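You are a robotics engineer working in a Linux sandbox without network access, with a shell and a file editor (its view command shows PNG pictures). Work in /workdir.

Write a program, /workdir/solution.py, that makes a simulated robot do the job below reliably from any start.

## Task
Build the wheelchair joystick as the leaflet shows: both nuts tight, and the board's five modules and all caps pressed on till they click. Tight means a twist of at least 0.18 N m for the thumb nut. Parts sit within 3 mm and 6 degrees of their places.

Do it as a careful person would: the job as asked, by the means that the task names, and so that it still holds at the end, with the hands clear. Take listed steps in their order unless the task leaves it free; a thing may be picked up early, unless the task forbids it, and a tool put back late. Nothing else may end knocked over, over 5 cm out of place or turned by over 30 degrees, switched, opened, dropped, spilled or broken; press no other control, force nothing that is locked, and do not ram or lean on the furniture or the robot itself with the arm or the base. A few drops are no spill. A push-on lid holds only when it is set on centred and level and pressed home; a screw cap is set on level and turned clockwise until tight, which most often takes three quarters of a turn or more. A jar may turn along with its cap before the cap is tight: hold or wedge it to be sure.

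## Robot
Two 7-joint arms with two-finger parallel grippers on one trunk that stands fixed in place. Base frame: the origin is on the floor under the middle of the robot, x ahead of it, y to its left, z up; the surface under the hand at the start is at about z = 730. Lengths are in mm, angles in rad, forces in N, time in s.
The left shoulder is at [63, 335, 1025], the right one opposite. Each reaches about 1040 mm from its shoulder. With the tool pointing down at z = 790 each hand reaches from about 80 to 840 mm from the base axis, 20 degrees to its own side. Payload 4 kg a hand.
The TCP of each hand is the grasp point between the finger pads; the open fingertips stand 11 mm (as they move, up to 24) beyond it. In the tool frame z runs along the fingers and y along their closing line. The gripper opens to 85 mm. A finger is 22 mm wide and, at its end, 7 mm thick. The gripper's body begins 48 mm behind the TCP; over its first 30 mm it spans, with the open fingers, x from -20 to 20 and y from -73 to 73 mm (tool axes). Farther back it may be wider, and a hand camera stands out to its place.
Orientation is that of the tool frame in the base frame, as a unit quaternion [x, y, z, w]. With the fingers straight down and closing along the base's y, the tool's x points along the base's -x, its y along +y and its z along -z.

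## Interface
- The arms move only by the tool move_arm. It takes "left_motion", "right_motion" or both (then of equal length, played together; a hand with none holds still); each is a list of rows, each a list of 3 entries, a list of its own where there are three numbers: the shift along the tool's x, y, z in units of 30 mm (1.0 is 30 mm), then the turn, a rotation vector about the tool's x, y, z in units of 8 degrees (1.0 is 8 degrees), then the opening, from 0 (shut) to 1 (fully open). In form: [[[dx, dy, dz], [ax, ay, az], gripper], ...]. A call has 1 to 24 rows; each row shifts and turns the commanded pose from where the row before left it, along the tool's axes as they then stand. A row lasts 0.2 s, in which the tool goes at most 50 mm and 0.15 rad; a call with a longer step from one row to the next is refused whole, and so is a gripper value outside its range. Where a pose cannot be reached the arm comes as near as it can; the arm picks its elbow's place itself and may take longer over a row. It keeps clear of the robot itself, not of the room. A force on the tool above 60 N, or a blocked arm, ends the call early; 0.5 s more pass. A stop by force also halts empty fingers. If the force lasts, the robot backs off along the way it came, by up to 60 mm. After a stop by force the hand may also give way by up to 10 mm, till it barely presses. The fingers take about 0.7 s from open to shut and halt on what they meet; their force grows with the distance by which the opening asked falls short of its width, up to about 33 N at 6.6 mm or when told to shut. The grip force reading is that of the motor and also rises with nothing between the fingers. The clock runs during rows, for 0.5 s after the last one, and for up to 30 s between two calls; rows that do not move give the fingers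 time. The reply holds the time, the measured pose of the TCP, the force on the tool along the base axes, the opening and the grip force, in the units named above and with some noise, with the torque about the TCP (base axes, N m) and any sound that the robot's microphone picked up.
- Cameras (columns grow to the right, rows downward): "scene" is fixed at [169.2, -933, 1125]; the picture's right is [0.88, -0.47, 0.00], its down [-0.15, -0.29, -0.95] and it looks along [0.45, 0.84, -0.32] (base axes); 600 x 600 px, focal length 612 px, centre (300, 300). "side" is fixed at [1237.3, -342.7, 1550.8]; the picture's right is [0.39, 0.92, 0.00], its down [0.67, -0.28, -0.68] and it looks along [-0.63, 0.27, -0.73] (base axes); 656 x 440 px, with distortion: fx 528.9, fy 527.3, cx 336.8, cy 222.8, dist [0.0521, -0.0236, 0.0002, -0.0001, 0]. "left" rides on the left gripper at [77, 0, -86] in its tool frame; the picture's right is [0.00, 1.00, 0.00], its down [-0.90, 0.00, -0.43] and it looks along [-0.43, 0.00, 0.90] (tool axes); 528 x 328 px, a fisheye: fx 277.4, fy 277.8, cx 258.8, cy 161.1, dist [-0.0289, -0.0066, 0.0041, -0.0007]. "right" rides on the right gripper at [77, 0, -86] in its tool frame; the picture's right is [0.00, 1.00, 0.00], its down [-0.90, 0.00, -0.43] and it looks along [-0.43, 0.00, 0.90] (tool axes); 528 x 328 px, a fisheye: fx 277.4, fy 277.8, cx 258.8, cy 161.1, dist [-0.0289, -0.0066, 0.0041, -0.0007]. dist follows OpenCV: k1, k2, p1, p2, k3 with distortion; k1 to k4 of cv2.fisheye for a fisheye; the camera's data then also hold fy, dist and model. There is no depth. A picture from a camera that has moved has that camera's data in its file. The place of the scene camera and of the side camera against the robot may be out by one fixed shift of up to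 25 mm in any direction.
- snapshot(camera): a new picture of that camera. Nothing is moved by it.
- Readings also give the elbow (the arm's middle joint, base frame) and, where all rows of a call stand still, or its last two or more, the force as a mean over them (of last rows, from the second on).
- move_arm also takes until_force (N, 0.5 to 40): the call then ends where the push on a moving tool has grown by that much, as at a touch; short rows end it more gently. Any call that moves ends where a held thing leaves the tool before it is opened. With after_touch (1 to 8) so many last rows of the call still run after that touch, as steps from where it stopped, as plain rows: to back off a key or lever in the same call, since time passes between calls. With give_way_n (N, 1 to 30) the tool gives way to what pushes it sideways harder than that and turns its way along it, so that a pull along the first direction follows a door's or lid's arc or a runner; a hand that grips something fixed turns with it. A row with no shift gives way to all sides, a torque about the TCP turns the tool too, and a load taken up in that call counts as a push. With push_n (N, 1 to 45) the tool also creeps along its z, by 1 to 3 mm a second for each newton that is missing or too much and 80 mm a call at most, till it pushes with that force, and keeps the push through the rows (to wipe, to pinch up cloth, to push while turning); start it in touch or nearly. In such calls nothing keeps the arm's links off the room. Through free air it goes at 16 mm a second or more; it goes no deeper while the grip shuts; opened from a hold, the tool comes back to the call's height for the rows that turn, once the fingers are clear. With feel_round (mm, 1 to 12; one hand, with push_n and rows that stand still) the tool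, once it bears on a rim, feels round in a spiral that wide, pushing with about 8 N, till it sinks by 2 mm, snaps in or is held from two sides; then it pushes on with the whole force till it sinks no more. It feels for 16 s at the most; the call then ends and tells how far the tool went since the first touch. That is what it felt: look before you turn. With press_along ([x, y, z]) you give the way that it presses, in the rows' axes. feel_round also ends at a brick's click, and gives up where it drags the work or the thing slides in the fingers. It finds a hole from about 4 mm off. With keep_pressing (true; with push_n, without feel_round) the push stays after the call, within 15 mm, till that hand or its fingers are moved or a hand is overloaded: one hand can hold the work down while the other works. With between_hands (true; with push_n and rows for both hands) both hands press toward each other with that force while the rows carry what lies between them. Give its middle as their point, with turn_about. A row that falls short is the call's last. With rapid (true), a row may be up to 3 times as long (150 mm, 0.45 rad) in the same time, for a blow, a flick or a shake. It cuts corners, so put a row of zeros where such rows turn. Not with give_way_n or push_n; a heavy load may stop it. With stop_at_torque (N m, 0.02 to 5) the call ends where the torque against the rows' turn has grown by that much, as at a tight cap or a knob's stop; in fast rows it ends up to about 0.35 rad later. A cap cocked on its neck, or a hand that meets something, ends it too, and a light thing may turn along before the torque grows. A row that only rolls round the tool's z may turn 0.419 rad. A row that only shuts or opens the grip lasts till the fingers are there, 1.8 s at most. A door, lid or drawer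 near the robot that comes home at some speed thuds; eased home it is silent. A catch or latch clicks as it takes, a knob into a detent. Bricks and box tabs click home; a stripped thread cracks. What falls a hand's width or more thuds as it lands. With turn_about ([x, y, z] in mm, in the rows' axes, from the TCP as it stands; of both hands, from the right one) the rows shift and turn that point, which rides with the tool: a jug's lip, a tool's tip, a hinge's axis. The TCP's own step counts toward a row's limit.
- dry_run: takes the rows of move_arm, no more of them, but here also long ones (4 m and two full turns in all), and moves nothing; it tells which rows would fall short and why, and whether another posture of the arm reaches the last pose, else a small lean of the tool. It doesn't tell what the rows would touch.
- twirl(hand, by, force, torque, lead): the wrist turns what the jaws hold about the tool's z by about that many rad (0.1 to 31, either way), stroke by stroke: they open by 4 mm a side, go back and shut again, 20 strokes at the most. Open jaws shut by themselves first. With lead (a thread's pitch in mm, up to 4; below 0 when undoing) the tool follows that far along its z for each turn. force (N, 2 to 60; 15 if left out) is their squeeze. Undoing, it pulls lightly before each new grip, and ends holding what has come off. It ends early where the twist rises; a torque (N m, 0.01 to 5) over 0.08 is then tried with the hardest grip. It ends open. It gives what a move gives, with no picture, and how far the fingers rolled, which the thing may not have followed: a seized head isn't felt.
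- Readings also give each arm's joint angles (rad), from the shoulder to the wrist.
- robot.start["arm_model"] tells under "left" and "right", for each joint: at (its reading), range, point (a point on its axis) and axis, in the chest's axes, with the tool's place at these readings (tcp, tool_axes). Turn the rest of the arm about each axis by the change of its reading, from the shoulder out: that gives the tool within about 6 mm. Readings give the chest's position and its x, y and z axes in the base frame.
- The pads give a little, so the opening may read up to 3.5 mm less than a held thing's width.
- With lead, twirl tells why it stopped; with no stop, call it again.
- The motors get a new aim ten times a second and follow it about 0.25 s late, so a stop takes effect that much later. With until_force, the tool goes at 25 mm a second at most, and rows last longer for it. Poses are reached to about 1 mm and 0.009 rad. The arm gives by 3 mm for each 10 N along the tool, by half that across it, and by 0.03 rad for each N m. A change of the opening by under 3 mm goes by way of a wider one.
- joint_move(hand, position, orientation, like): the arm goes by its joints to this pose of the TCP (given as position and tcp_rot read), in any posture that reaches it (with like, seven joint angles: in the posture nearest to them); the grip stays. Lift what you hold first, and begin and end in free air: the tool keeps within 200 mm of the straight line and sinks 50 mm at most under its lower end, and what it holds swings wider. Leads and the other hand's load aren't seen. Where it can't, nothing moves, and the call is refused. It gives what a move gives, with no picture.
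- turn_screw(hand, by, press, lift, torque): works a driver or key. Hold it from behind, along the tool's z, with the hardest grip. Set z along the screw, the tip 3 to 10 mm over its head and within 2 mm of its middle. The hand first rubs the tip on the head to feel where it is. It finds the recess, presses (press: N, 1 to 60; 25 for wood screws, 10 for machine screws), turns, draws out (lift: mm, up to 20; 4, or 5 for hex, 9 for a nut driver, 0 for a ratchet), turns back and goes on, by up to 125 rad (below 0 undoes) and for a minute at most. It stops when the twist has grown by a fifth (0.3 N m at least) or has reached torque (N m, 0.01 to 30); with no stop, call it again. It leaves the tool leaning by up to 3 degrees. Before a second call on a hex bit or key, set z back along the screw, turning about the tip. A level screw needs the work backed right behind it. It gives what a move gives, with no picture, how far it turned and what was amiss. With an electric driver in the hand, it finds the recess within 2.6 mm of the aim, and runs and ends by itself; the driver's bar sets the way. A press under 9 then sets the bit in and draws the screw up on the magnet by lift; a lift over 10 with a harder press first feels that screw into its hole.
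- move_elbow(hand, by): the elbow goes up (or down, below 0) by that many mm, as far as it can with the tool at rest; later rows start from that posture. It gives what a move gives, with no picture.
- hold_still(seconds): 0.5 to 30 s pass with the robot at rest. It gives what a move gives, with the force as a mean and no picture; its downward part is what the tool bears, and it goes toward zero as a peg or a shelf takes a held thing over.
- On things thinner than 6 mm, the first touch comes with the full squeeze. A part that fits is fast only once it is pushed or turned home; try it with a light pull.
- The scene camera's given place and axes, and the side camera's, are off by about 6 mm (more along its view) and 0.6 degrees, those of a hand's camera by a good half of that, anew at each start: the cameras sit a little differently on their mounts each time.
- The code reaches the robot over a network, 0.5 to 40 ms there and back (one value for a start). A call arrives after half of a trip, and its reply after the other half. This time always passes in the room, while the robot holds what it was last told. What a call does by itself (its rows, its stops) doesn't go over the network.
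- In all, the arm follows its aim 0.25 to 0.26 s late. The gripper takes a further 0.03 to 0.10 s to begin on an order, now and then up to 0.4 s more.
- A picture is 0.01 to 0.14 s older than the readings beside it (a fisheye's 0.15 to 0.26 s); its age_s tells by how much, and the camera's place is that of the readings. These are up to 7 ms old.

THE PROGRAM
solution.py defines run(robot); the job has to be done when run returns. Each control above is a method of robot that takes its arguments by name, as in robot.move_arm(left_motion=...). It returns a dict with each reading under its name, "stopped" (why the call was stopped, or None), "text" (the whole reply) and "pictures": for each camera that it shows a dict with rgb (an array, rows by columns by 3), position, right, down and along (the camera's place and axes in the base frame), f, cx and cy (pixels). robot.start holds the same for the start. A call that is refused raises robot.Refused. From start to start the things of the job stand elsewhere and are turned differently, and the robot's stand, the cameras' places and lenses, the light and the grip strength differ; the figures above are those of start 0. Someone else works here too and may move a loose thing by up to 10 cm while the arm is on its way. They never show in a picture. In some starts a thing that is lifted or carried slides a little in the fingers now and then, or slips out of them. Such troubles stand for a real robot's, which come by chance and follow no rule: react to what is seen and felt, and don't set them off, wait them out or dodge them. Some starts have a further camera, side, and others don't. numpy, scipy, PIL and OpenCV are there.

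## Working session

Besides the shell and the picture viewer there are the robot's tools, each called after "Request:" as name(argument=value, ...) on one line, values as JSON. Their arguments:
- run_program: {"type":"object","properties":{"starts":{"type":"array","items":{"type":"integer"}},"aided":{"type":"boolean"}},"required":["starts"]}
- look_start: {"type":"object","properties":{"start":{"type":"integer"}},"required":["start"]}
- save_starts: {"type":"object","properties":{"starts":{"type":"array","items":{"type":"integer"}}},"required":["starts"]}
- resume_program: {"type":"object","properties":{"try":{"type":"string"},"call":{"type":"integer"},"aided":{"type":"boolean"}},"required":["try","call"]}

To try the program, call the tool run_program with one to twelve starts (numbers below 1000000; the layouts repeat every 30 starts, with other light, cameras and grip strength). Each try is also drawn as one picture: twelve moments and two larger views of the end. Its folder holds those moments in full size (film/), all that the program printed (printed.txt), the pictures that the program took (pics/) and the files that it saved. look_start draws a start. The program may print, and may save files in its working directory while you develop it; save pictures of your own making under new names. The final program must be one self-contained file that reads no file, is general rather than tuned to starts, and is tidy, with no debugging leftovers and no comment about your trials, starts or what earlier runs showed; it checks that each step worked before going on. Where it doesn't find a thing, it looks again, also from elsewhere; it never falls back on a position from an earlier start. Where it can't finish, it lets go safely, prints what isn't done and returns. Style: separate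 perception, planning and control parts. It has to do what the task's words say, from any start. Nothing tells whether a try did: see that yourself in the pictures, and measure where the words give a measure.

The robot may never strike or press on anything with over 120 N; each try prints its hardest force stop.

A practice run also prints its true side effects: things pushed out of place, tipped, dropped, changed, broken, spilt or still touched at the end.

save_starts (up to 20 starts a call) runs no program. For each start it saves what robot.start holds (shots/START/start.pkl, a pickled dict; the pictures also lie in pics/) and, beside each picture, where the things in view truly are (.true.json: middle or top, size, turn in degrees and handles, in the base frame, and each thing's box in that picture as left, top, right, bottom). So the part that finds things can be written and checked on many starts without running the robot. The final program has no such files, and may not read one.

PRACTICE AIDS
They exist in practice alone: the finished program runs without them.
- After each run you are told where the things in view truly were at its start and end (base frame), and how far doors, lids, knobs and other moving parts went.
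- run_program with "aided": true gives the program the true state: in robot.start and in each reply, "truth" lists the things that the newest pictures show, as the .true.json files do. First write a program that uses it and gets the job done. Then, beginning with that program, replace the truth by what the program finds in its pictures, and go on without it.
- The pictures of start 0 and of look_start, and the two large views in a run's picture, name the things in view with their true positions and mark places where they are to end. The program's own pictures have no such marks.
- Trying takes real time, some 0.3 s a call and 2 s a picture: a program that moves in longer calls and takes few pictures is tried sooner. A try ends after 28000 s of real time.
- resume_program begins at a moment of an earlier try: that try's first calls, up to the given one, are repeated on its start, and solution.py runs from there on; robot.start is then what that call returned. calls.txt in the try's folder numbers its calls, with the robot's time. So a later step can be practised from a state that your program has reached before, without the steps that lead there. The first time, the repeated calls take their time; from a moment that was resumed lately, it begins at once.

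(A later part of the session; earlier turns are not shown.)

```bash
cd /workdir && cat src/70_job.py
```

```text
# ======================================================================================
# The job
# ======================================================================================

OVERVIEWS = ((520, -40), (580, 190), (540, 420))    # x, and y towards the hand's own side
OVERVIEW_HEIGHT = 1060.0
NUDGES = [(0, 0, 0), (0.8, 0, 0), (-0.4, 0.7, 0), (-0.4, -0.7, 0), (0, 0, 0)]    # for a part that catches on the stick
ATTEMPTS = 20                                       # grips for one part
TIGHT = 0.2                                         # the twist, in N m, that a nut is tested with


class Failure(Exception):
    """The job cannot be finished."""


class Job:
    def __init__(self, robot):
        readings = dict(robot.start)
        self.arms = {hand: Arm(robot, hand, readings) for hand in HANDS}
        self.arm, self.scene, self.refusal = self.arms["right"], Scene(), robot.Refused
        self.shaken = False                         # something may have knocked the assembly

    # ---- getting about

    def travel(self, goal, opening=None, rest=0, margin=None):
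        arm = self.arm
        if arm.cramped:
            arm.unwind(parking(arm.hand))
        bodies = hand_bodies(max(arm.width, opening)) if opening else arm.bodies
        route = plan_route(self.scene, arm.hand, arm.pose, arm.roll, goal, bodies, margin or (23 if arm.load else 18))
        if opening and opening != arm.opening:
            arm.move(route[:1], 25)
            arm.opening, route = opening, route[1:]
        arm.move(route, 30 if arm.load else 48, rest)

    def park(self):
        self.travel(parking(self.arm.hand))

    def use(self, hand):
        if hand != self.arm.hand:
            self.park()
            self.arm = self.arms[hand]

    def withdraw(self, distance=LOOK_BACK):
        """Draws the hand straight back till it is clear of everything, and comes to rest."""
        arm = self.arm
        T = arm.pose
        arm.move([cleared(arm.bodies, backed(T, distance), self.scene.shapes(), 8, -T[:3, 2])], 20, rest=3)

    # ---- finding things

    def overview(self):
        """Pictures of the whole table: each hand takes those of its own side, then makes room."""
        views = {}
        other = next(hand for hand in HANDS if hand != self.arm.hand)
        for hand, places in ((self.arm.hand, OVERVIEWS[2:]), (other, OVERVIEWS), (self.arm.hand, OVERVIEWS[1::-1])):
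            self.arm = self.arms[hand]
            for x, y in places:
                self.travel(tool_pose((x, y * SIDES[hand], OVERVIEW_HEIGHT), math.pi / 2 * SIDES[hand]), 85, rest=3)
                views.setdefault(hand, []).append(self.arm.look())
        return views

    def search_table(self, views):
        scene, table = self.scene, Map(sum(views.values(), []), (620, -30), (400, 700))
        if scene.leaflet.pose is None:
            scene.leaflet.pose = table.leaflet()
        search(table, scene, [part for part in scene.loose() if part.pose is None])
        return table

    def survey(self):
        """Finds everything, and calibrates each camera on a group of parts that it sees from three sides."""
        scene, views = self.scene, self.overview()
        self.search_table(views)
        for hand in sorted(HANDS, key=lambda hand: hand != self.arm.hand):
            self.use(hand)
            things = [part for part in scene.parts if part.pose is not None]
            for T in plan_calibration(scene, hand, things, self.arm.bodies):
                self.travel(T, rest=3)
                views[hand].append(self.arm.look())
            if calibrate(views[hand], things) > 0.6:
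                raise Failure(f"the {hand} camera could not be calibrated")
        if any(part.pose is None for part in scene.parts):
            self.search_table(views)
        places = [part.pose[:2, 3] for part in scene.parts if part.pose is not None]
        scene.area = cv2.convexHull(np.float32(places))
        scene.note_rest()

    def looks(self, place, distance, count):
        """Yields pictures of a place from so many sides."""
        hands = [self.arm.hand] if self.arm.load else HANDS
        options = {hand: plan_vantages(self.scene, hand, place, distance, self.arm.bodies) for hand in hands}
        self.use(min(hands, key=lambda h: options[h][0][0] + (h != self.arm.hand) if options[h] else NO_WAY))
        for T in spread_out(self.arm.hand, options[self.arm.hand], count, self.arm.roll):
            self.travel(T, None if self.arm.load else 85, rest=3)
            yield self.arm.look()

    def look_round(self, part, place, radius, distance, bar=SEEN):
        """Looks for a part on the table within radius of a place; tells whether it was found."""
        views = []
        for view in self.looks(place, distance, 2):
            views.append(view)
            search(Map(views, place, (radius + part.shape.radius,) * 2), self.scene, [part], bar)
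            if part.pose is not None:
                return True
        return False

    def assembly_views(self, place):
        """Three pictures of the assembly near a place; the pose of the base is refined by them."""
        base = self.scene.base
        along = np.clip(apply(inverse(base.pose), place)[0], -60, 60)
        views = list(self.looks(apply(base.pose, (along, 0, 0)), 170, 3))
        base.pose = fit(views, base.shape, base.pose, self.scene.shapes(base), (2, 2, 0, 0, 0, 0.02))[0]
        return views

    def look_on_assembly(self, part, bar):
        """Looks whether a part that was dropped lies on the assembly or leans against it; tells whether it does."""
        scene = self.scene
        if part is scene.base or not part.lifted or scene.base.pose is None:
            return False
        if (np.abs(apply(inverse(scene.base.pose), part.last_place)[:2]) - (160, 70) > part.shape.radius).any():
            return False
        on_table, part.pose = part.pose, None
        views = self.assembly_views(part.last_place)
        if part.lies_loose and on_its_seat(views, scene, part):
            scene.attach(part)
            return True
        score, T = find_perched(views, scene, part)
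        part.perched = score - 0.06 * part.doubts(T) > bar
        part.pose = T if part.perched else on_table
        return part.perched

    def seek(self, part):
        """Looks for a part round its last place, on the assembly, all over the table, and at whatever might be it."""
        scene, base = self.scene, self.scene.base
        if part.last_place is not None and self.look_round(part, part.last_place, 150, 190):
            if part.lifted and part is not base and gap(part.shape, part.pose, base.shape, base.pose, 3) < 1:
                self.look_on_assembly(part, PERCHED)
            return
        if self.arm.load:
            raise Setback(f"the {part.name} is not where it was")
        if self.look_on_assembly(part, PERCHED):
            return
        self.park()
        table = self.search_table(self.overview())
        if part.pose is None:
            places = hints(table, scene, part)
            if not (any(self.look_round(part, at, 60, 110) for at in places)
                    or self.look_on_assembly(part, FAINTLY_PERCHED)
                    or any(self.look_round(part, at, 60, 110, FAINT) for at in places)):
                raise Failure(f"the {part.name} was not found")

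    def inspect(self):
        """Looks whether what lies loose on the assembly is still in place; tells whether it is."""
        scene, self.shaken = self.scene, False
        views = self.assembly_views(apply(scene.base.pose, (STICK_X, 0, 0))) if scene.exposed() else []
        thrown = [part for part in scene.exposed() if not on_its_seat(views, scene, part)]
        for part in thrown:
            print(f"The {part.name} is off its seat.")
            scene.detach(part)
        return not thrown

    def measure(self, view, part):
        """Measures a part in a view; tells whether it was there."""
        T = locate(view, self.scene, part)
        if T is None:
            part.lose(refuted=True)
        else:
            part.pose, part.last_place = T, None if part.last_place is None else T[:3, 3]
            self.scene.note_rest()
        return T is not None

    # ---- handling parts

    def plan(self, part, change_cost):
        transfer = plan_transfer(self.scene, part, {hand: change_cost * (hand != self.arm.hand) for hand in HANDS})
        if transfer is None:
            part.lose(refuted=True)
            raise Setback(f"no way was found to reach the {part.name}")
        return transfer

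    def size_up(self, wanted):
        """Looks closely at the wanted part, or at what has to be moved first; returns the transfer for that."""
        transfer = self.plan(wanted, 0.5)
        scene, part = self.scene, transfer.part
        self.use(transfer.hand)
        arm, tool, opening = self.arm, transfer.pick.tool, transfer.pick.opening
        self.travel(cleared(hand_bodies(opening), backed(tool, LOOK_BACK), scene.shapes(), 18, -tool[:3, 2]), opening, 3)
        if part.perched:
            return transfer
        view = arm.look()
        self.measure(view, part)
        review(view, scene)
        for needed in (part, wanted, scene.base):
            if needed.pose is None:
                raise Setback(f"the {needed.name} has been moved")
        transfer = self.plan(wanted, 3)
        if transfer.hand != arm.hand or transfer.part is not part:
            raise Setback(f"the {part.name} has to be reached in another way")
        return transfer

    def pick(self, transfer):
        """Grips the part of a transfer and lifts it."""
        arm, scene, part, tool, opening = self.arm, self.scene, transfer.part, transfer.pick.tool, transfer.pick.opening
        above = cleared(hand_bodies(opening), backed(tool, 12), scene.shapes(), 8, -tool[:3, 2])
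        self.travel(above, opening, 2, margin=7)
        if arm.advance(backed(tool, 3), 5, 4):
            raise Setback(f"the fingers met something beside the {part.name}")
        if part.perched:
            arm.advance(tool, 1.5, 4)
            least, most = max(4, 0.6 * transfer.width), transfer.width + 4
        else:
            arm.move([tool], 5, rest=3)
            view = arm.look()
            if not still_there(view, scene, part):
                raise Setback(f"the {part.name} is not between the fingers")
            least, most = transfer.width - 1.3, transfer.width + 1.3 + 18 * abs(tool[2, 1])
        error = (inverse(arm.pose) @ part.pose - inverse(tool) @ part.pose)[:3, 3]
        arm.set_opening(0, 2)
        if not least < arm.width < most:
            if not part.perched:
                self.tell_apart(view, part)
            raise Setback(f"the fingers did not shut on the {part.name}")
        place = transfer.spot.place if transfer.spot else pose(*part.pose[:2, 3], TABLE, yaw_of(part.pose))
        hold, width = shifted(transfer.hold, error * (1, 0, 1)), min(arm.width, transfer.width + 1)
        arm.load = Load(part, hold, width, place, askew=part.perched)
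        self.shaken |= part.perched
        part.take_up()
        arm.move([shifted(arm.pose, 22 * UP)], 11)

    def tell_apart(self, view, part):
        """Swaps a part for one that looks like it and has the width that the fingers have found."""
        for other in self.scene.loose():
            if other is not part and not other.period and abs(other.grips[0].width - self.arm.width) < 0.8:
                if match(view, other.shape, [part.pose], 3, light=0.8)[0] > 0.85:
                    part.pose, other.pose = other.pose, part.pose
                    return

    def set_down(self, spot):
        """Sets the held part down on the table at that stop."""
        arm, scene, load = self.arm, self.scene, self.arm.load
        self.travel(cleared(arm.bodies, shifted(spot.tool, 30 * UP), scene.shapes(), 8), rest=2)
        arm.advance(shifted(spot.tool, -8 * UP), 3, 3)
        arm.let_go(spot.opening)
        load.part.pose, load.part.last_place = spot.place, spot.place[:3, 3]
        self.withdraw()
        if load.askew or all(abs(T[2, 2] - spot.place[2, 2]) > 0.05 for T in load.part.stances()):
            load.part.lose()

    def aim(self, part):
        """Measures the held part and its seat; returns the stop there and the way off the seat."""
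        arm, scene, load = self.arm, self.scene, self.arm.load
        for _ in range(3):
            if scene.base.pose is None:
                self.seek(scene.base)
            stops = seat_stops(scene, arm.hand, part, load.hold, load.width)
            if not stops:
                raise Setback(f"the seat of the {part.name} cannot be reached")
            stop = min(stops, key=lambda stop: stop.cost + 0.15 * abs(roll_of(arm.hand, stop.tool) - arm.roll))
            in_base = inverse(scene.base.pose @ part.seat) @ stop.tool @ load.hold
            self.travel(plan_seat_view(scene, arm.hand, part, stop.tool, arm.bodies), rest=3)
            view = arm.look()
            if self.measure(view, scene.base):
                seat, way_off = measure_seat(view, scene, part)
                stop.tool = pose(*seat[:3, 3], yaw_of(seat)) @ in_base @ inverse(load.hold)
                return replace(stop, tool=shifted(stop.tool, UP * part.thread)), way_off
        raise Setback("the base is not where it was")

    def seat(self, part):
        """Lowers the held part onto its seat; returns the stop there."""
        arm = self.arm
        for _ in range(2):
            stop, way_off = self.aim(part)
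            high, above = (cleared(arm.bodies, shifted(stop.tool, margin * way_off), self.scene.shapes(), margin, way_off)
                           for margin in (21, 7))
            self.travel(high, rest=2, margin=19)
            if not arm.advance(above, 5, 4):
                arm.settle(above)
            for count, nudge in enumerate(NUDGES if part.on_stick else NUDGES[:1]):
                tool = shifted(stop.tool, nudge)
                if count:
                    arm.move([shifted(tool, (arm.pose[2, 3] - tool[2, 3] + 4) * way_off)], 2, rest=2)
                if self.lower(part, tool, way_off):
                    return stop
            self.withdraw(10)
        if part.dropped:
            part.uprightness = -4.0
        raise Setback(f"the {part.name} did not go onto its seat")

    def lower(self, part, tool, way_off):
        """Goes down to tool, and works the part in where it catches; tells whether it is home."""
        arm = self.arm

        def height():
            return arm.pose[2, 3] - tool[2, 3]

        def home():
            return arm.sounds[-1:] == ["snap"] if part.clicks else -4 < height() < 2.2

        def push(force):
            arm.advance(shifted(arm.pose, -UP * (max(height(), 0) + 3 + 0.6 * force)), 1.2, force)

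        arm.sounds.clear()
        touched = arm.advance(shifted(tool, 4 * way_off), 2.5, 2.5) or arm.advance(shifted(tool, -5 * UP), 1.2, 2)
        if not touched or height() > part.rim[1]:
            return home() and part.clicks
        if not home():
            push(12 if part.clicks else 5)
        if part.on_stick and height() > part.rim[0] + 2:
            return False
        if not home() and part.period and height() > 2:
            arm.wiggle_in()
        if not home() and height() > part.rim[0] and not part.on_stick:
            arm.feel_in()
        for force in (16, 22) * part.clicks:
            if not home():
                push(force)
        return home()

    def screw_down(self, part, tool):
        """Turns a nut that stands on its thread down, stroke by stroke, till it is tight."""
        arm, wide = self.arm, self.arm.width + 8
        arm.let_go(wide)
        tool = shifted(tool, -UP * (part.thread - 2))
        first, stroke = plan_stroke(self.scene, arm.hand, tool, wide)
        if stroke < 0.6:
            raise Failure(f"there is no room to turn the {part.name}")
        self.travel(first, rest=2, margin=3.5)
        arm.settle(first, 0.7)
        turned = 0.0
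        while turned < 2 * math.pi * part.thread / THREAD_PITCH + 25:
            stopped, angle = self.stroke(first, stroke, wide, stop_at_torque=0.1)
            turned += max(2 * stopped, angle)
            if stopped and self.tighten(first, stroke, wide):
                return
        raise Failure(f"the {part.name} did not get tight")

    def stroke(self, first, angle, wide, **options):
        """Grips, turns clockwise, opens and turns back to first; tells whether and after how far it was stopped."""
        arm = self.arm
        stopped = arm.turn(angle, 0, **options)
        if arm.width < wide - 14:
            raise Setback("the nut is no longer between the fingers")
        turned = roll_of(arm.hand, first) - roll_of(arm.hand, arm.pose)
        arm.turn(-turned or 0.01, wide)
        return stopped, turned

    def tighten(self, first, stroke, wide):
        """Turns a seated nut till the fingers slip on it, more often with a weak grip; tells whether it is tight."""
        for _ in range(round(np.interp(self.arm.strength, (24, 34), (12, 3)))):
            self.stroke(first, min(stroke, 2.4), wide)
        tight = self.arm.meets_twist(TIGHT, min(stroke, 1.2))
        self.arm.move([first], 5, rest=1)
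        return tight

    def fit(self, part):
        stop = self.seat(part)
        if part.thread:
            self.screw_down(part, stop.tool)
        else:
            self.arm.let_go(stop.opening)
        self.scene.attach(part)
        self.withdraw()
        view = self.arm.look()
        if self.measure(view, self.scene.base) and part.lies_loose and not on_its_seat([view], self.scene, part):
            self.scene.detach(part)
            raise Setback(f"the {part.name} is not on its seat")

    def recover(self):
        """Draws back after a setback and sets down what the hand still holds."""
        arm = self.arm
        if arm.load:
            self.withdraw(15)
            load, here = arm.load, arm.pose[:2, 3]
            part, start = load.part, shifted(load.place, [*here - load.place[:2, 3], 0])
            spot = plan_spot(self.scene, part, arm.hand, load.hold, load.width, start, here)
            if spot is None:
                raise Failure(f"there is no room to set the {part.name} down")
            self.set_down(spot)
        else:
            arm.set_opening(max(arm.opening, arm.width + 8) if arm.opening < arm.width else arm.opening)
            if not arm.fell_short:
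                self.withdraw(30)

    def advance_part(self, part):
        """Takes the next step with a part: finds it, moves it or what is in its way, or fits it."""
        for needed in (self.scene.base, part):
            if needed.pose is None:
                self.seek(needed)
        if part.fitted or self.shaken and not part.perched and not self.inspect():
            return
        transfer = self.size_up(part)
        self.pick(transfer)
        if transfer.spot is None:
            self.fit(part)
        else:
            self.set_down(transfer.spot)
            if part.perched:
                part.lose()

    def assemble(self):
        """Fits the parts in their order, and goes on after setbacks."""
        troubled = False
        while waiting := self.scene.loose()[1:]:
            part = waiting[0]
            part.attempts += 1
            if part.attempts > ATTEMPTS:
                raise Failure(f"the {part.name} could not be fitted")
            try:
                if troubled:
                    self.recover()
                troubled = False
                self.advance_part(part)
                if part.fitted:
                    print(f"Fitted the {part.name}.")
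            except Setback as setback:
                print(f"Setback: {setback}.")
                self.shaken |= part.pose is None and part.lifted
                if part.perched:
                    part.lose(refuted=True)
                troubled = True

    def straighten_handle(self):
        """Looks at the handle, which turns freely on the stick, and sets it across the base again if need be."""
        scene, handle = self.scene, self.scene.part("handle")
        hold, width, _ = next(holds_of(handle, TABLE))
        for _ in range(3):
            arm, seat = self.arm, scene.base.pose @ handle.seat
            vantages = plan_vantages(scene, arm.hand, seat[:3, 3], 190, arm.bodies)
            self.travel(min(vantages, key=lambda v: v[0] + 0.3 * abs(roll_of(arm.hand, v[1]) - arm.roll))[1], 60, rest=3)
            view = arm.look()
            if not self.measure(view, scene.base):
                self.seek(scene.base)
                continue
            T = measure_turned(view, scene, handle)
            turn = wrap(yaw_of(T) - yaw_of(scene.base.pose), math.pi)
            if abs(turn) < 0.05:
                return
            stops = stops_at(arm.hand, handle.equivalents(T), hold, width, scene.shapes(scene.base), LOOK_BACK)
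            if stops:
                self.travel(backed(stops[0].tool, LOOK_BACK), width + 14)
                arm.advance(stops[0].tool, 5, 4)
                arm.turn(turn, width - 2, rest=1)
                arm.let_go(width + 14)
                self.withdraw()
        raise Failure("the handle does not stand across the base")

    def build(self):
        self.survey()
        self.assemble()
        self.straighten_handle()

    def leave(self):
        """Sets down what the hand still holds, and takes it out of the way."""
        for step in (self.recover, self.recover, self.park):
            if self.arm.load or step == self.park:
                try:
                    step()
                except (Failure, Setback, self.refusal) as failure:
                    print(f"While leaving: {failure}.")


def run(robot):
    job = Job(robot)
    try:
        job.build()
        print("The joystick is built.")
    except (Failure, Setback, robot.Refused) as failure:
        missing = [part.name for part in job.scene.loose()[1:]]
        print(f"Stopped: {failure}. Not fitted: {', '.join(missing) or 'nothing'}.")
    job.leave()
```

```bash
cd /workdir && cat src/00_head.py src/20_parts.py
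```

```text
"""Builds the wheelchair joystick of the leaflet with two arms and their hand cameras.

The file has five parts: the shapes of the things, perception (finds and measures them in
pictures), planning (grasps, free places, routes), control (moves the arms) and the job.
Lengths are in mm, angles in rad, forces in N. A pose is a 4 x 4 matrix in the base frame.
"""
import itertools
import math
from dataclasses import dataclass, field, replace
from functools import cached_property, lru_cache

import cv2
import numpy as np
from scipy import ndimage
from scipy.optimize import linear_sum_assignment
from scipy.spatial.transform import Rotation

TABLE = 730.0
HANDS = ("left", "right")
UP = np.array([0.0, 0.0, 1.0])


# ======================================================================================
# Geometry
# ======================================================================================

def wrap(angle, period=2 * math.pi):
    return (angle + period / 2) % period - period / 2


def pose(x=0.0, y=0.0, z=0.0, yaw=0.0):
    c, s = math.cos(yaw), math.sin(yaw)
    return np.array([[c, -s, 0, x], [s, c, 0, y], [0, 0, 1, z], [0, 0, 0, 1.0]])


def rigid(shift=(0, 0, 0), turn=(0, 0, 0)):
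    """The pose with this shift and this rotation vector."""
    T = np.eye(4)
    T[:3, :3] = cv2.Rodrigues(np.asarray(turn, float))[0]
    T[:3, 3] = shift
    return T


def tilted(tilt, spin=0.0):
    """The turn by spin about the vertical and then by tilt about y."""
    return rigid(turn=(0, tilt, 0)) @ pose(yaw=spin)


def inverse(T):
    out = np.eye(4)
    out[:3, :3] = T[:3, :3].T
    out[:3, 3] = -T[:3, :3].T @ T[:3, 3]
    return out


def apply(T, points):
    return np.asarray(points, float) @ T[:3, :3].T + T[:3, 3]


def shifted(T, shift):
    out = T.copy()
    out[:3, 3] += shift
    return out


def turn_of(T):
    return Rotation.from_matrix(T[:3, :3]).as_rotvec()


def yaw_of(T):
    return math.atan2(T[1, 0], T[0, 0])


def lean_of(T):
    return math.acos(min(1.0, max(-1.0, T[2, 2])))


def unit(v):
    return v / (np.linalg.norm(v, axis=-1, keepdims=True) + 1e-12)


# ======================================================================================
# The parts of the joystick, the other things on the table, and the robot's hand
# ======================================================================================

TABLE_TOP = np.array([200.0, 194.0, 174.0])
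STEEL, GREY, DARK, BLACK = (222, 225, 227), (146, 148, 151), (95, 97, 100), (70, 71, 71)
WHITE, LABEL, HOLE, SHADE = (242, 244, 240), (225, 225, 228), (28, 25, 18), (45, 45, 40)
RED, ORANGE, YELLOW, BRASS = (196, 74, 70), (238, 135, 68), (242, 215, 82), (230, 198, 108)
GREEN, LACQUER, LIGHT_GREEN = (78, 172, 104), (83, 129, 96), (165, 210, 182)
BLUE, WOOD = (84, 116, 186), (196, 152, 108)

STICK_X, STUD_X, BOARD_X, THREAD_PITCH = -55.0, 102.0, 32.0, 1.25
LEAFLET_WIDTH, LEAFLET_HEIGHT, LEAFLET_LEAN = 420.0, 297.0, 0.4
SMALL = 25.0                        # the radius under which a part may fall over in any way
CAP_PLACES = {"blue": (36, 15, BLUE), "red": (64, 15, RED), "green": (36, -15, GREEN), "yellow": (64, -15, YELLOW)}


def span(size, middle=0.0):
    return middle - size / 2, middle + size / 2


def base_shape():
    shape = Shape().box(span(239.6), span(59.6), (2, 10), STEEL)
    shape.frame(span(37.4, STICK_X), span(37.4), (10, 18.5), 2.7, BLACK)
    for x in (-STUD_X, STUD_X):
        shape.turned(x, 0, [(6.8, 10), (6.8, 43.3), (4, 43.3), (4, 59), (2.8, 61), (0, 61)], STEEL)
    for x in (-23, 85):
        for y in (-16.4, 16.4):
            shape.turned(x, y, [(4.3, 10), (4.3, 17.8), (0, 17.8)], BRASS)
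        shape.turned(x, -16.4, [(1.9, 17.8), (1.9, 25), (0, 25)], STEEL)
    return shape


def board_shape():
    shape = Shape().box(span(122), span(46), (0, 2.5), LACQUER)
    for x, length, width, colour in ((-36, 23, 33, BLACK), (-10, 17.1, 25.1, BLUE), (36, 9.1, 22, RED),
                                     (51.5, 9.1, 19.1, WHITE)):
        shape.frame(span(length, x), span(width), (2.5, 7.6), 2.2, colour)
    return shape.turned(15, 0, [(12.8, 2.5), (12.8, 7.6), (10.6, 6.1), (10.6, 2.5)], YELLOW)


def cover_shape():
    shape = Shape().box(span(239.6), span(59.6), (0, 37), DARK).label(span(26, -4), span(36), 37, SHADE)
    shape.spot(STICK_X, 0, 15, 37, SHADE).spot(-STUD_X, 0, 4.7, 37, HOLE).spot(STUD_X, 0, 4.7, 37, HOLE)
    for x, y, _ in CAP_PLACES.values():
        shape.turned(x, y, [(2.9, 37), (2.9, 43.5), (2, 45), (0, 45)], WHITE)
    return shape


def stick_shape():
    return Shape().box(span(35.7), span(35.7), (0, 21), GREY).turned(
        0, 0, [(5, 21), (5, 70), (3.4, 70), (3.4, 92), (2, 94), (0, 94)], STEEL)


def module_shape(size, colour, label, label_colour=LABEL):
    return Shape().box(span(size[0]), span(size[1]), (0, size[2]), colour).label(
        span(label[0]), span(label[1]), size[2], label_colour)


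def handle_shape():
    shape = Shape().box(span(26), span(85), (0, 12), ORANGE).spot(0, 0, 4, 12, (80, 35, 18))
    for y in (-38, 38):
        shape.box(span(26), span(9, y), (12, 36), ORANGE)
    return shape


def round_shape(profile, colour, holes=(0, 0), hole_colour=HOLE):
    """A turned part; holes are the radii of the holes in its foot and in its top."""
    heights = 0, profile[-1][1]
    shape = Shape().turned(0, 0, [(holes[0], heights[0]), *profile, (holes[1], heights[1])], colour)
    for radius, height in zip(holes, heights):
        if radius:
            shape.spot(0, 0, radius, height, hole_colour)
    return shape


def nut_shape():
    shape = Shape().turned(0, 0, [(4.7, 0), (12.7, 0), (12.7, 13.6), (7, 13.6)], BLACK)
    shape.turned(0, 0, [(7, 13.6), (4.7, 13.6)], BRASS)
    return shape.spot(0, 0, 4.7, 13.6, HOLE).spot(0, 0, 4.7, 0, (95, 70, 25))


def rest_shape():
    """The wooden rest on which the circuit board lies at first."""
    shape = Shape().box(span(67), span(12), (0, 7), WOOD)
    for x in (-39, 39):
        shape.box(span(11, x), span(70), (0, 14), WOOD)
    return shape


def leaflet_shape():
    """The leaflet with the stand behind it, in the frame of the leaning sheet."""
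    return Shape(7).box((-3, 110), span(LEAFLET_WIDTH + 10), (0, LEAFLET_HEIGHT + 5), WHITE)


@dataclass(eq=False)
class Thing:
    """Something on the table. Its pose is where it is believed to be, or None if that is unknown."""
    name: str
    shape: Shape
    period: float = 2 * math.pi     # the turn after which it looks the same; 0 if it is round
    floors: tuple = (0.0,)          # the heights above the table at which it may lie
    pose: np.ndarray = None
    last_place: np.ndarray = None   # where it last was for certain, if it has been lost or set down
    ruled_out: list = field(default_factory=list)   # places where a close look did not show it
    perched: bool = False           # it has fallen onto the assembly
    uprightness: float = 1.0        # how much speaks for its standing upright rather than on its top

    def __post_init__(self):
        self.shape.finish()

    def stances(self):
        """The ways in which it may lie on the table, at the origin."""
        return [pose(z=TABLE + floor) for floor in self.floors]

    def resting(self, T):
        """The stance that has the turn of T."""
        turn = rigid(turn=turn_of(T))
        return shifted(turn, UP * (TABLE - apply(turn, self.shape.points)[:, 2].min()))

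    def repeat(self, T):
        """The turn about the vertical after which it looks the same when it lies as in T."""
        return self.period if abs(T[2, 2]) > 0.9 else 2 * math.pi

    def equivalents(self, T):
        """The poses that come to the same as T."""
        return [T @ pose(yaw=yaw) for yaw in np.arange(0, 6.28, self.period or math.pi / 12)]

    def doubts(self, T):
        """How often it has been believed to be about at T and then was not."""
        return sum(math.dist(place, T[:2, 3]) < 30 for place in self.ruled_out)

    def lose(self, refuted=False):
        if self.pose is not None:
            self.ruled_out += [self.pose[:2, 3]] * refuted
            self.last_place = self.pose[:3, 3] if self.last_place is None else self.last_place
            self.pose, self.perched = None, False


@dataclass(frozen=True)
class Grip:
    """A way to hold an upright part, in its own frame."""
    width: float                    # its size between the fingers
    height: float = 2.0             # of the fingertips
    x: float = 0.0
    yaw: float = 0.0                # of the tool, or that plus pi
    y: float = 0.0                  # a grip off to the side will do for carrying only


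@dataclass(eq=False)
class Part(Thing):
    """A part of the joystick, with the way in which it is gripped and fitted."""
    seat: np.ndarray = None         # its place in the frame of the base
    carrier: str = None             # the part that guides it, if that is not the base
    grips: tuple = ()               # the best first
    rim: tuple = (2, 20)            # the heights over its seat between which it can catch on a rim
    clicks: bool = False
    thread: float = 0.0             # how far it is screwed down
    falls: tuple = ()               # tilts and spins in which it may lie, if it is neither small nor slender
    lifted: bool = False
    dropped: bool = False
    fitted: bool = False
    attempts: int = 0

    @property
    def on_stick(self):
        return self.carrier == "stick unit"

    @property
    def lies_loose(self):
        """Whether nothing but its weight keeps it on its seat."""
        return not (self.clicks or self.thread)

    def stances(self):
        """A part that has been lost may also lie on a side or on its top."""
        small, slender = self.shape.radius < SMALL, self.shape.high[2] > 4 * self.shape.high[0]
        sides = [(math.pi / 2, spin) for spin in sorted({grip.yaw for grip in self.grips})]
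        falls = [*self.falls, *sides * (small or slender), *[(math.pi, 0)] * small] * (self.last_place is not None)
        return super().stances() + [self.resting(tilted(tilt, spin)) for tilt, spin in falls]

    def take_up(self):
        self.dropped |= lean_of(self.pose) > 0.3
        self.pose = self.last_place = None
        self.ruled_out, self.uprightness, self.lifted, self.perched = [], 1.0, True, False

    def tumbles(self):
        """The turns, but for those about the vertical, in which it may come to lie on top of other things."""
        if self.shape.radius > 60:
            return [tilted(*fall) for fall in ((0, 0), *self.falls)]
        return [tilted(tilt, spin) for tilt in np.linspace(0, math.pi, 5)
                for spin in ((0, math.pi / 2) if self.period and 0 < tilt < 3 else (0,))]


def make_parts():
    """The parts in the order of the leaflet."""
    half, quarter, on_stick = math.pi, math.pi / 2, dict(carrier="stick unit", rim=(12, 80))
    parts = [
        Part("base", base_shape(), seat=pose(), grips=[Grip(60, 2.5)]),
        Part("stick unit", stick_shape(), quarter, seat=pose(STICK_X, 0, 10.2), grips=[Grip(10, 36)]),
        Part("centring cone", round_shape([(12, 0), (12, 8.7), (9, 12.7)], WHITE, (5.5, 5.5), (90, 89, 86)), 0,
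             seat=pose(STICK_X, 0, 31.8), grips=[Grip(23.6)], **on_stick),
        Part("circuit board", board_shape(), floors=(14, 0), seat=pose(BOARD_X, 0, 18.2),
             grips=[Grip(46, -4), Grip(29.2, 3.2, -7)]),
        Part("buzzer", round_shape([(9.9, 0), (9.9, 15.8)], YELLOW, (0, 1.7)), 0, seat=pose(BOARD_X + 15, 0, 21.1),
             carrier="circuit board", grips=[Grip(20, 7.5)], clicks=True)]
    for name, shape, x, grips in (
            ("fuse", module_shape((7.7, 20.6, 19), RED, (4.8, 12.7)), 36, [Grip(20.8, 8), Grip(8, 8, 0, quarter)]),
            ("radio module", module_shape((7.7, 17.7, 20.7), WHITE, (4.8, 11)), 51.5,
             [Grip(18, 8, 3), Grip(8, 8, 0, quarter)]),
            ("display", module_shape((21.8, 31.8, 28), BLACK, (11.7, 24.6), LIGHT_GREEN), -36,
             [Grip(32, 12), Grip(22, 12, 0, quarter)]),
            ("relay", module_shape((15.8, 23.7, 18.7), BLUE, (9.8, 14.4)), -10, [Grip(24, 8), Grip(16, 8, 0, quarter)])):
        parts.append(Part(name, shape, half, seat=pose(BOARD_X + x, 0, 21.1), carrier="circuit board", grips=grips,
                          clicks=True))
    parts.append(Part("cover", cover_shape(), seat=pose(0, 0, 10.4), grips=[Grip(60, 17, 5)],
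                      falls=[(quarter, quarter), (quarter, -quarter), (half + 0.05, 0)]))
    for name, x in (("first thumb nut", STUD_X), ("second thumb nut", -STUD_X)):
        parts.append(Part(name, nut_shape(), 0, seat=pose(x, 0, 47.5), grips=[Grip(25.3)], thread=8))
    for name, (x, y, colour) in CAP_PLACES.items():
        shape = round_shape([(8.9, 0), (8.9, 12), (7.5, 14)], colour, (3.8, 0), np.multiply(colour, 0.35))
        parts.append(Part(name + " cap", shape, 0, seat=pose(x, y, 48.5), carrier="cover",
                          grips=[Grip(17.8), Grip(17.8, 2, 5)], clicks=True))
    return parts + [
        Part("gaiter", round_shape([(24, 0), (24, 3), (18, 3), (8.5, 31)], BLACK, (0, 5.7), (10, 10, 10)), 0,
             seat=pose(STICK_X, 0, 47.6), grips=[Grip(34.9, 4.5)], falls=[(2.06, 0), (half, 0)], **on_stick),
        Part("gaiter ring", Shape().turned(0, 0, [(27, 0), (27, 11), (20, 11), (20, 0)], WHITE), 0,
             seat=pose(STICK_X, 0, 50.7), grips=[Grip(54)], **on_stick),
        Part("handle", handle_shape(), half, seat=pose(STICK_X, 0, 80.6),
             grips=[Grip(26, yaw=quarter), Grip(9, 18, y=38)], falls=[(quarter, 0), (half, 0)], **on_stick),
        Part("handle cap", round_shape([(9.8, 0), (9.8, 15.7), (8.3, 18)], BLACK, (4.2, 0), (8, 8, 8)), 0,
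             seat=pose(STICK_X, 0, 93.3), carrier="stick unit", grips=[Grip(20, 4)], clicks=True)]


class Scene:
    """What is believed about the things on the table. Fitted parts belong to the shape of the base."""

    def __init__(self):
        self.parts = make_parts()
        self.base, self.bare_base = self.parts[0], self.parts[0].shape
        self.rest = Thing("board rest", rest_shape(), math.pi)
        self.leaflet = Thing("leaflet", leaflet_shape())
        self.area = None            # a polygon inside which there is known to be table

    def part(self, name):
        return next(part for part in self.parts if part.name == name)

    def loose(self):
        return [part for part in self.parts if not part.fitted]

    def shapes(self, *but):
        """The shape and the pose of all that is known to be there."""
        return [(thing.shape, thing.pose) for thing in (*self.loose(), self.rest, self.leaflet)
                if thing.pose is not None and thing not in but]

    def hideouts(self):
        """The shape and the pose of the space in which each lost part may be."""
        return [(drum_shape(round(part.shape.radius) + 100, round(part.shape.high[2] + part.floors[0])),
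                 pose(*part.last_place[:2], TABLE))
                for part in self.loose() if part.pose is None and part.last_place is not None]

    def assembly(self, but):
        """The base and what is fitted to it, piece by piece."""
        return [(self.bare_base, self.base.pose)] + [
            (part.shape, self.base.pose @ part.seat) for part in self.parts if part.fitted and part is not but]

    def exposed(self):
        """The fitted parts that a knock could throw off their seats."""
        cover = self.part("cover")
        return [part for part in self.parts[self.parts.index(cover) * cover.fitted:] if part.fitted and part.lies_loose]

    def note_rest(self):
        """The rest is under the circuit board if that lies at its height and has not been lifted yet."""
        board, height = self.part("circuit board"), self.rest.shape.high[2]
        if board.pose is not None and not board.lifted and abs(board.pose[2, 3] - TABLE - height) < 1:
            self.rest.pose = shifted(board.pose, -UP * height)

    def attach(self, part):
        part.fitted, part.pose = True, None
        self.base.shape = self.base.shape.joined(part.shape, part.seat[:3, 3])

    def detach(self, part):
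        """Takes back a part that is not on its seat after all."""
        part.fitted, part.last_place, self.base.shape = False, (self.base.pose @ part.seat)[:3, 3], self.bare_base
        for other in self.parts:
            if other.fitted:
                self.attach(other)


def finger_tip(opening):
    """How far the fingertips stand beyond the TCP; their links swing on an arc."""
    return math.sqrt(57.15 ** 2 - (opening / 2 - 4.9) ** 2) - 32.4


@lru_cache(maxsize=None)
def hand_shape(opening, margin=0.0):
    """The fingers, their links and the palm in the tool frame, grown by margin."""
    shape, half, tip = Shape(4), opening / 2, finger_tip(opening)
    swing = math.acos((half - 4.9) / 57.15) - math.radians(56.2)
    joint, elbow = np.array([half + 25.7, tip - 50]), np.array([30.6 + 31.8 * math.cos(swing), 31.8 * math.sin(swing) - 82.4])
    pieces = [(11, half, half + 7.5, tip - 37, tip), (8, half, half + 11.3, tip - 11, tip - 7.5),
              (8, half, half + 13, tip - 37, tip - 11),
              (14, half + 8, half + 22, tip - 46, tip - 32), (20, half - 2, half + 20, tip - 52, tip - 37),
              (14, half + 8, half + 32, tip - 58, tip - 42), (20, 0, half / 2 + 40, -95, -52)]
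    pieces += [(14, y - 20, y + 6.5, z - 6.5, z + 6.5) for y, z in np.linspace(joint, elbow, 4)[1:]]
    for depth, inner, outer, back, front in pieces:
        for side in (-1, 1):
            shape.box(span(2 * (depth + margin)), sorted((side * (inner - margin), side * (outer + margin))),
                      (back - margin, front + margin), BLACK)
    return shape.finish()


@lru_cache(maxsize=None)
def drum_shape(radius, height):
    return Shape(8).turned(0, 0, [(radius, 0), (radius, height), (0, height)], GREY).finish()


@lru_cache(maxsize=None)
def wrist_shape():
    """What lies behind the palm in the tool frame: the camera, the gripper's body and the wrist."""
    return Shape(8).box((20, 100), span(44), (-125, -70), BLACK).box((20, 75), span(92), (-195, -160), WHITE).turned(
        0, 0, [(44, -78), (44, -160), (50, -160), (50, -260), (60, -260), (60, -360)], BLACK).finish()
```

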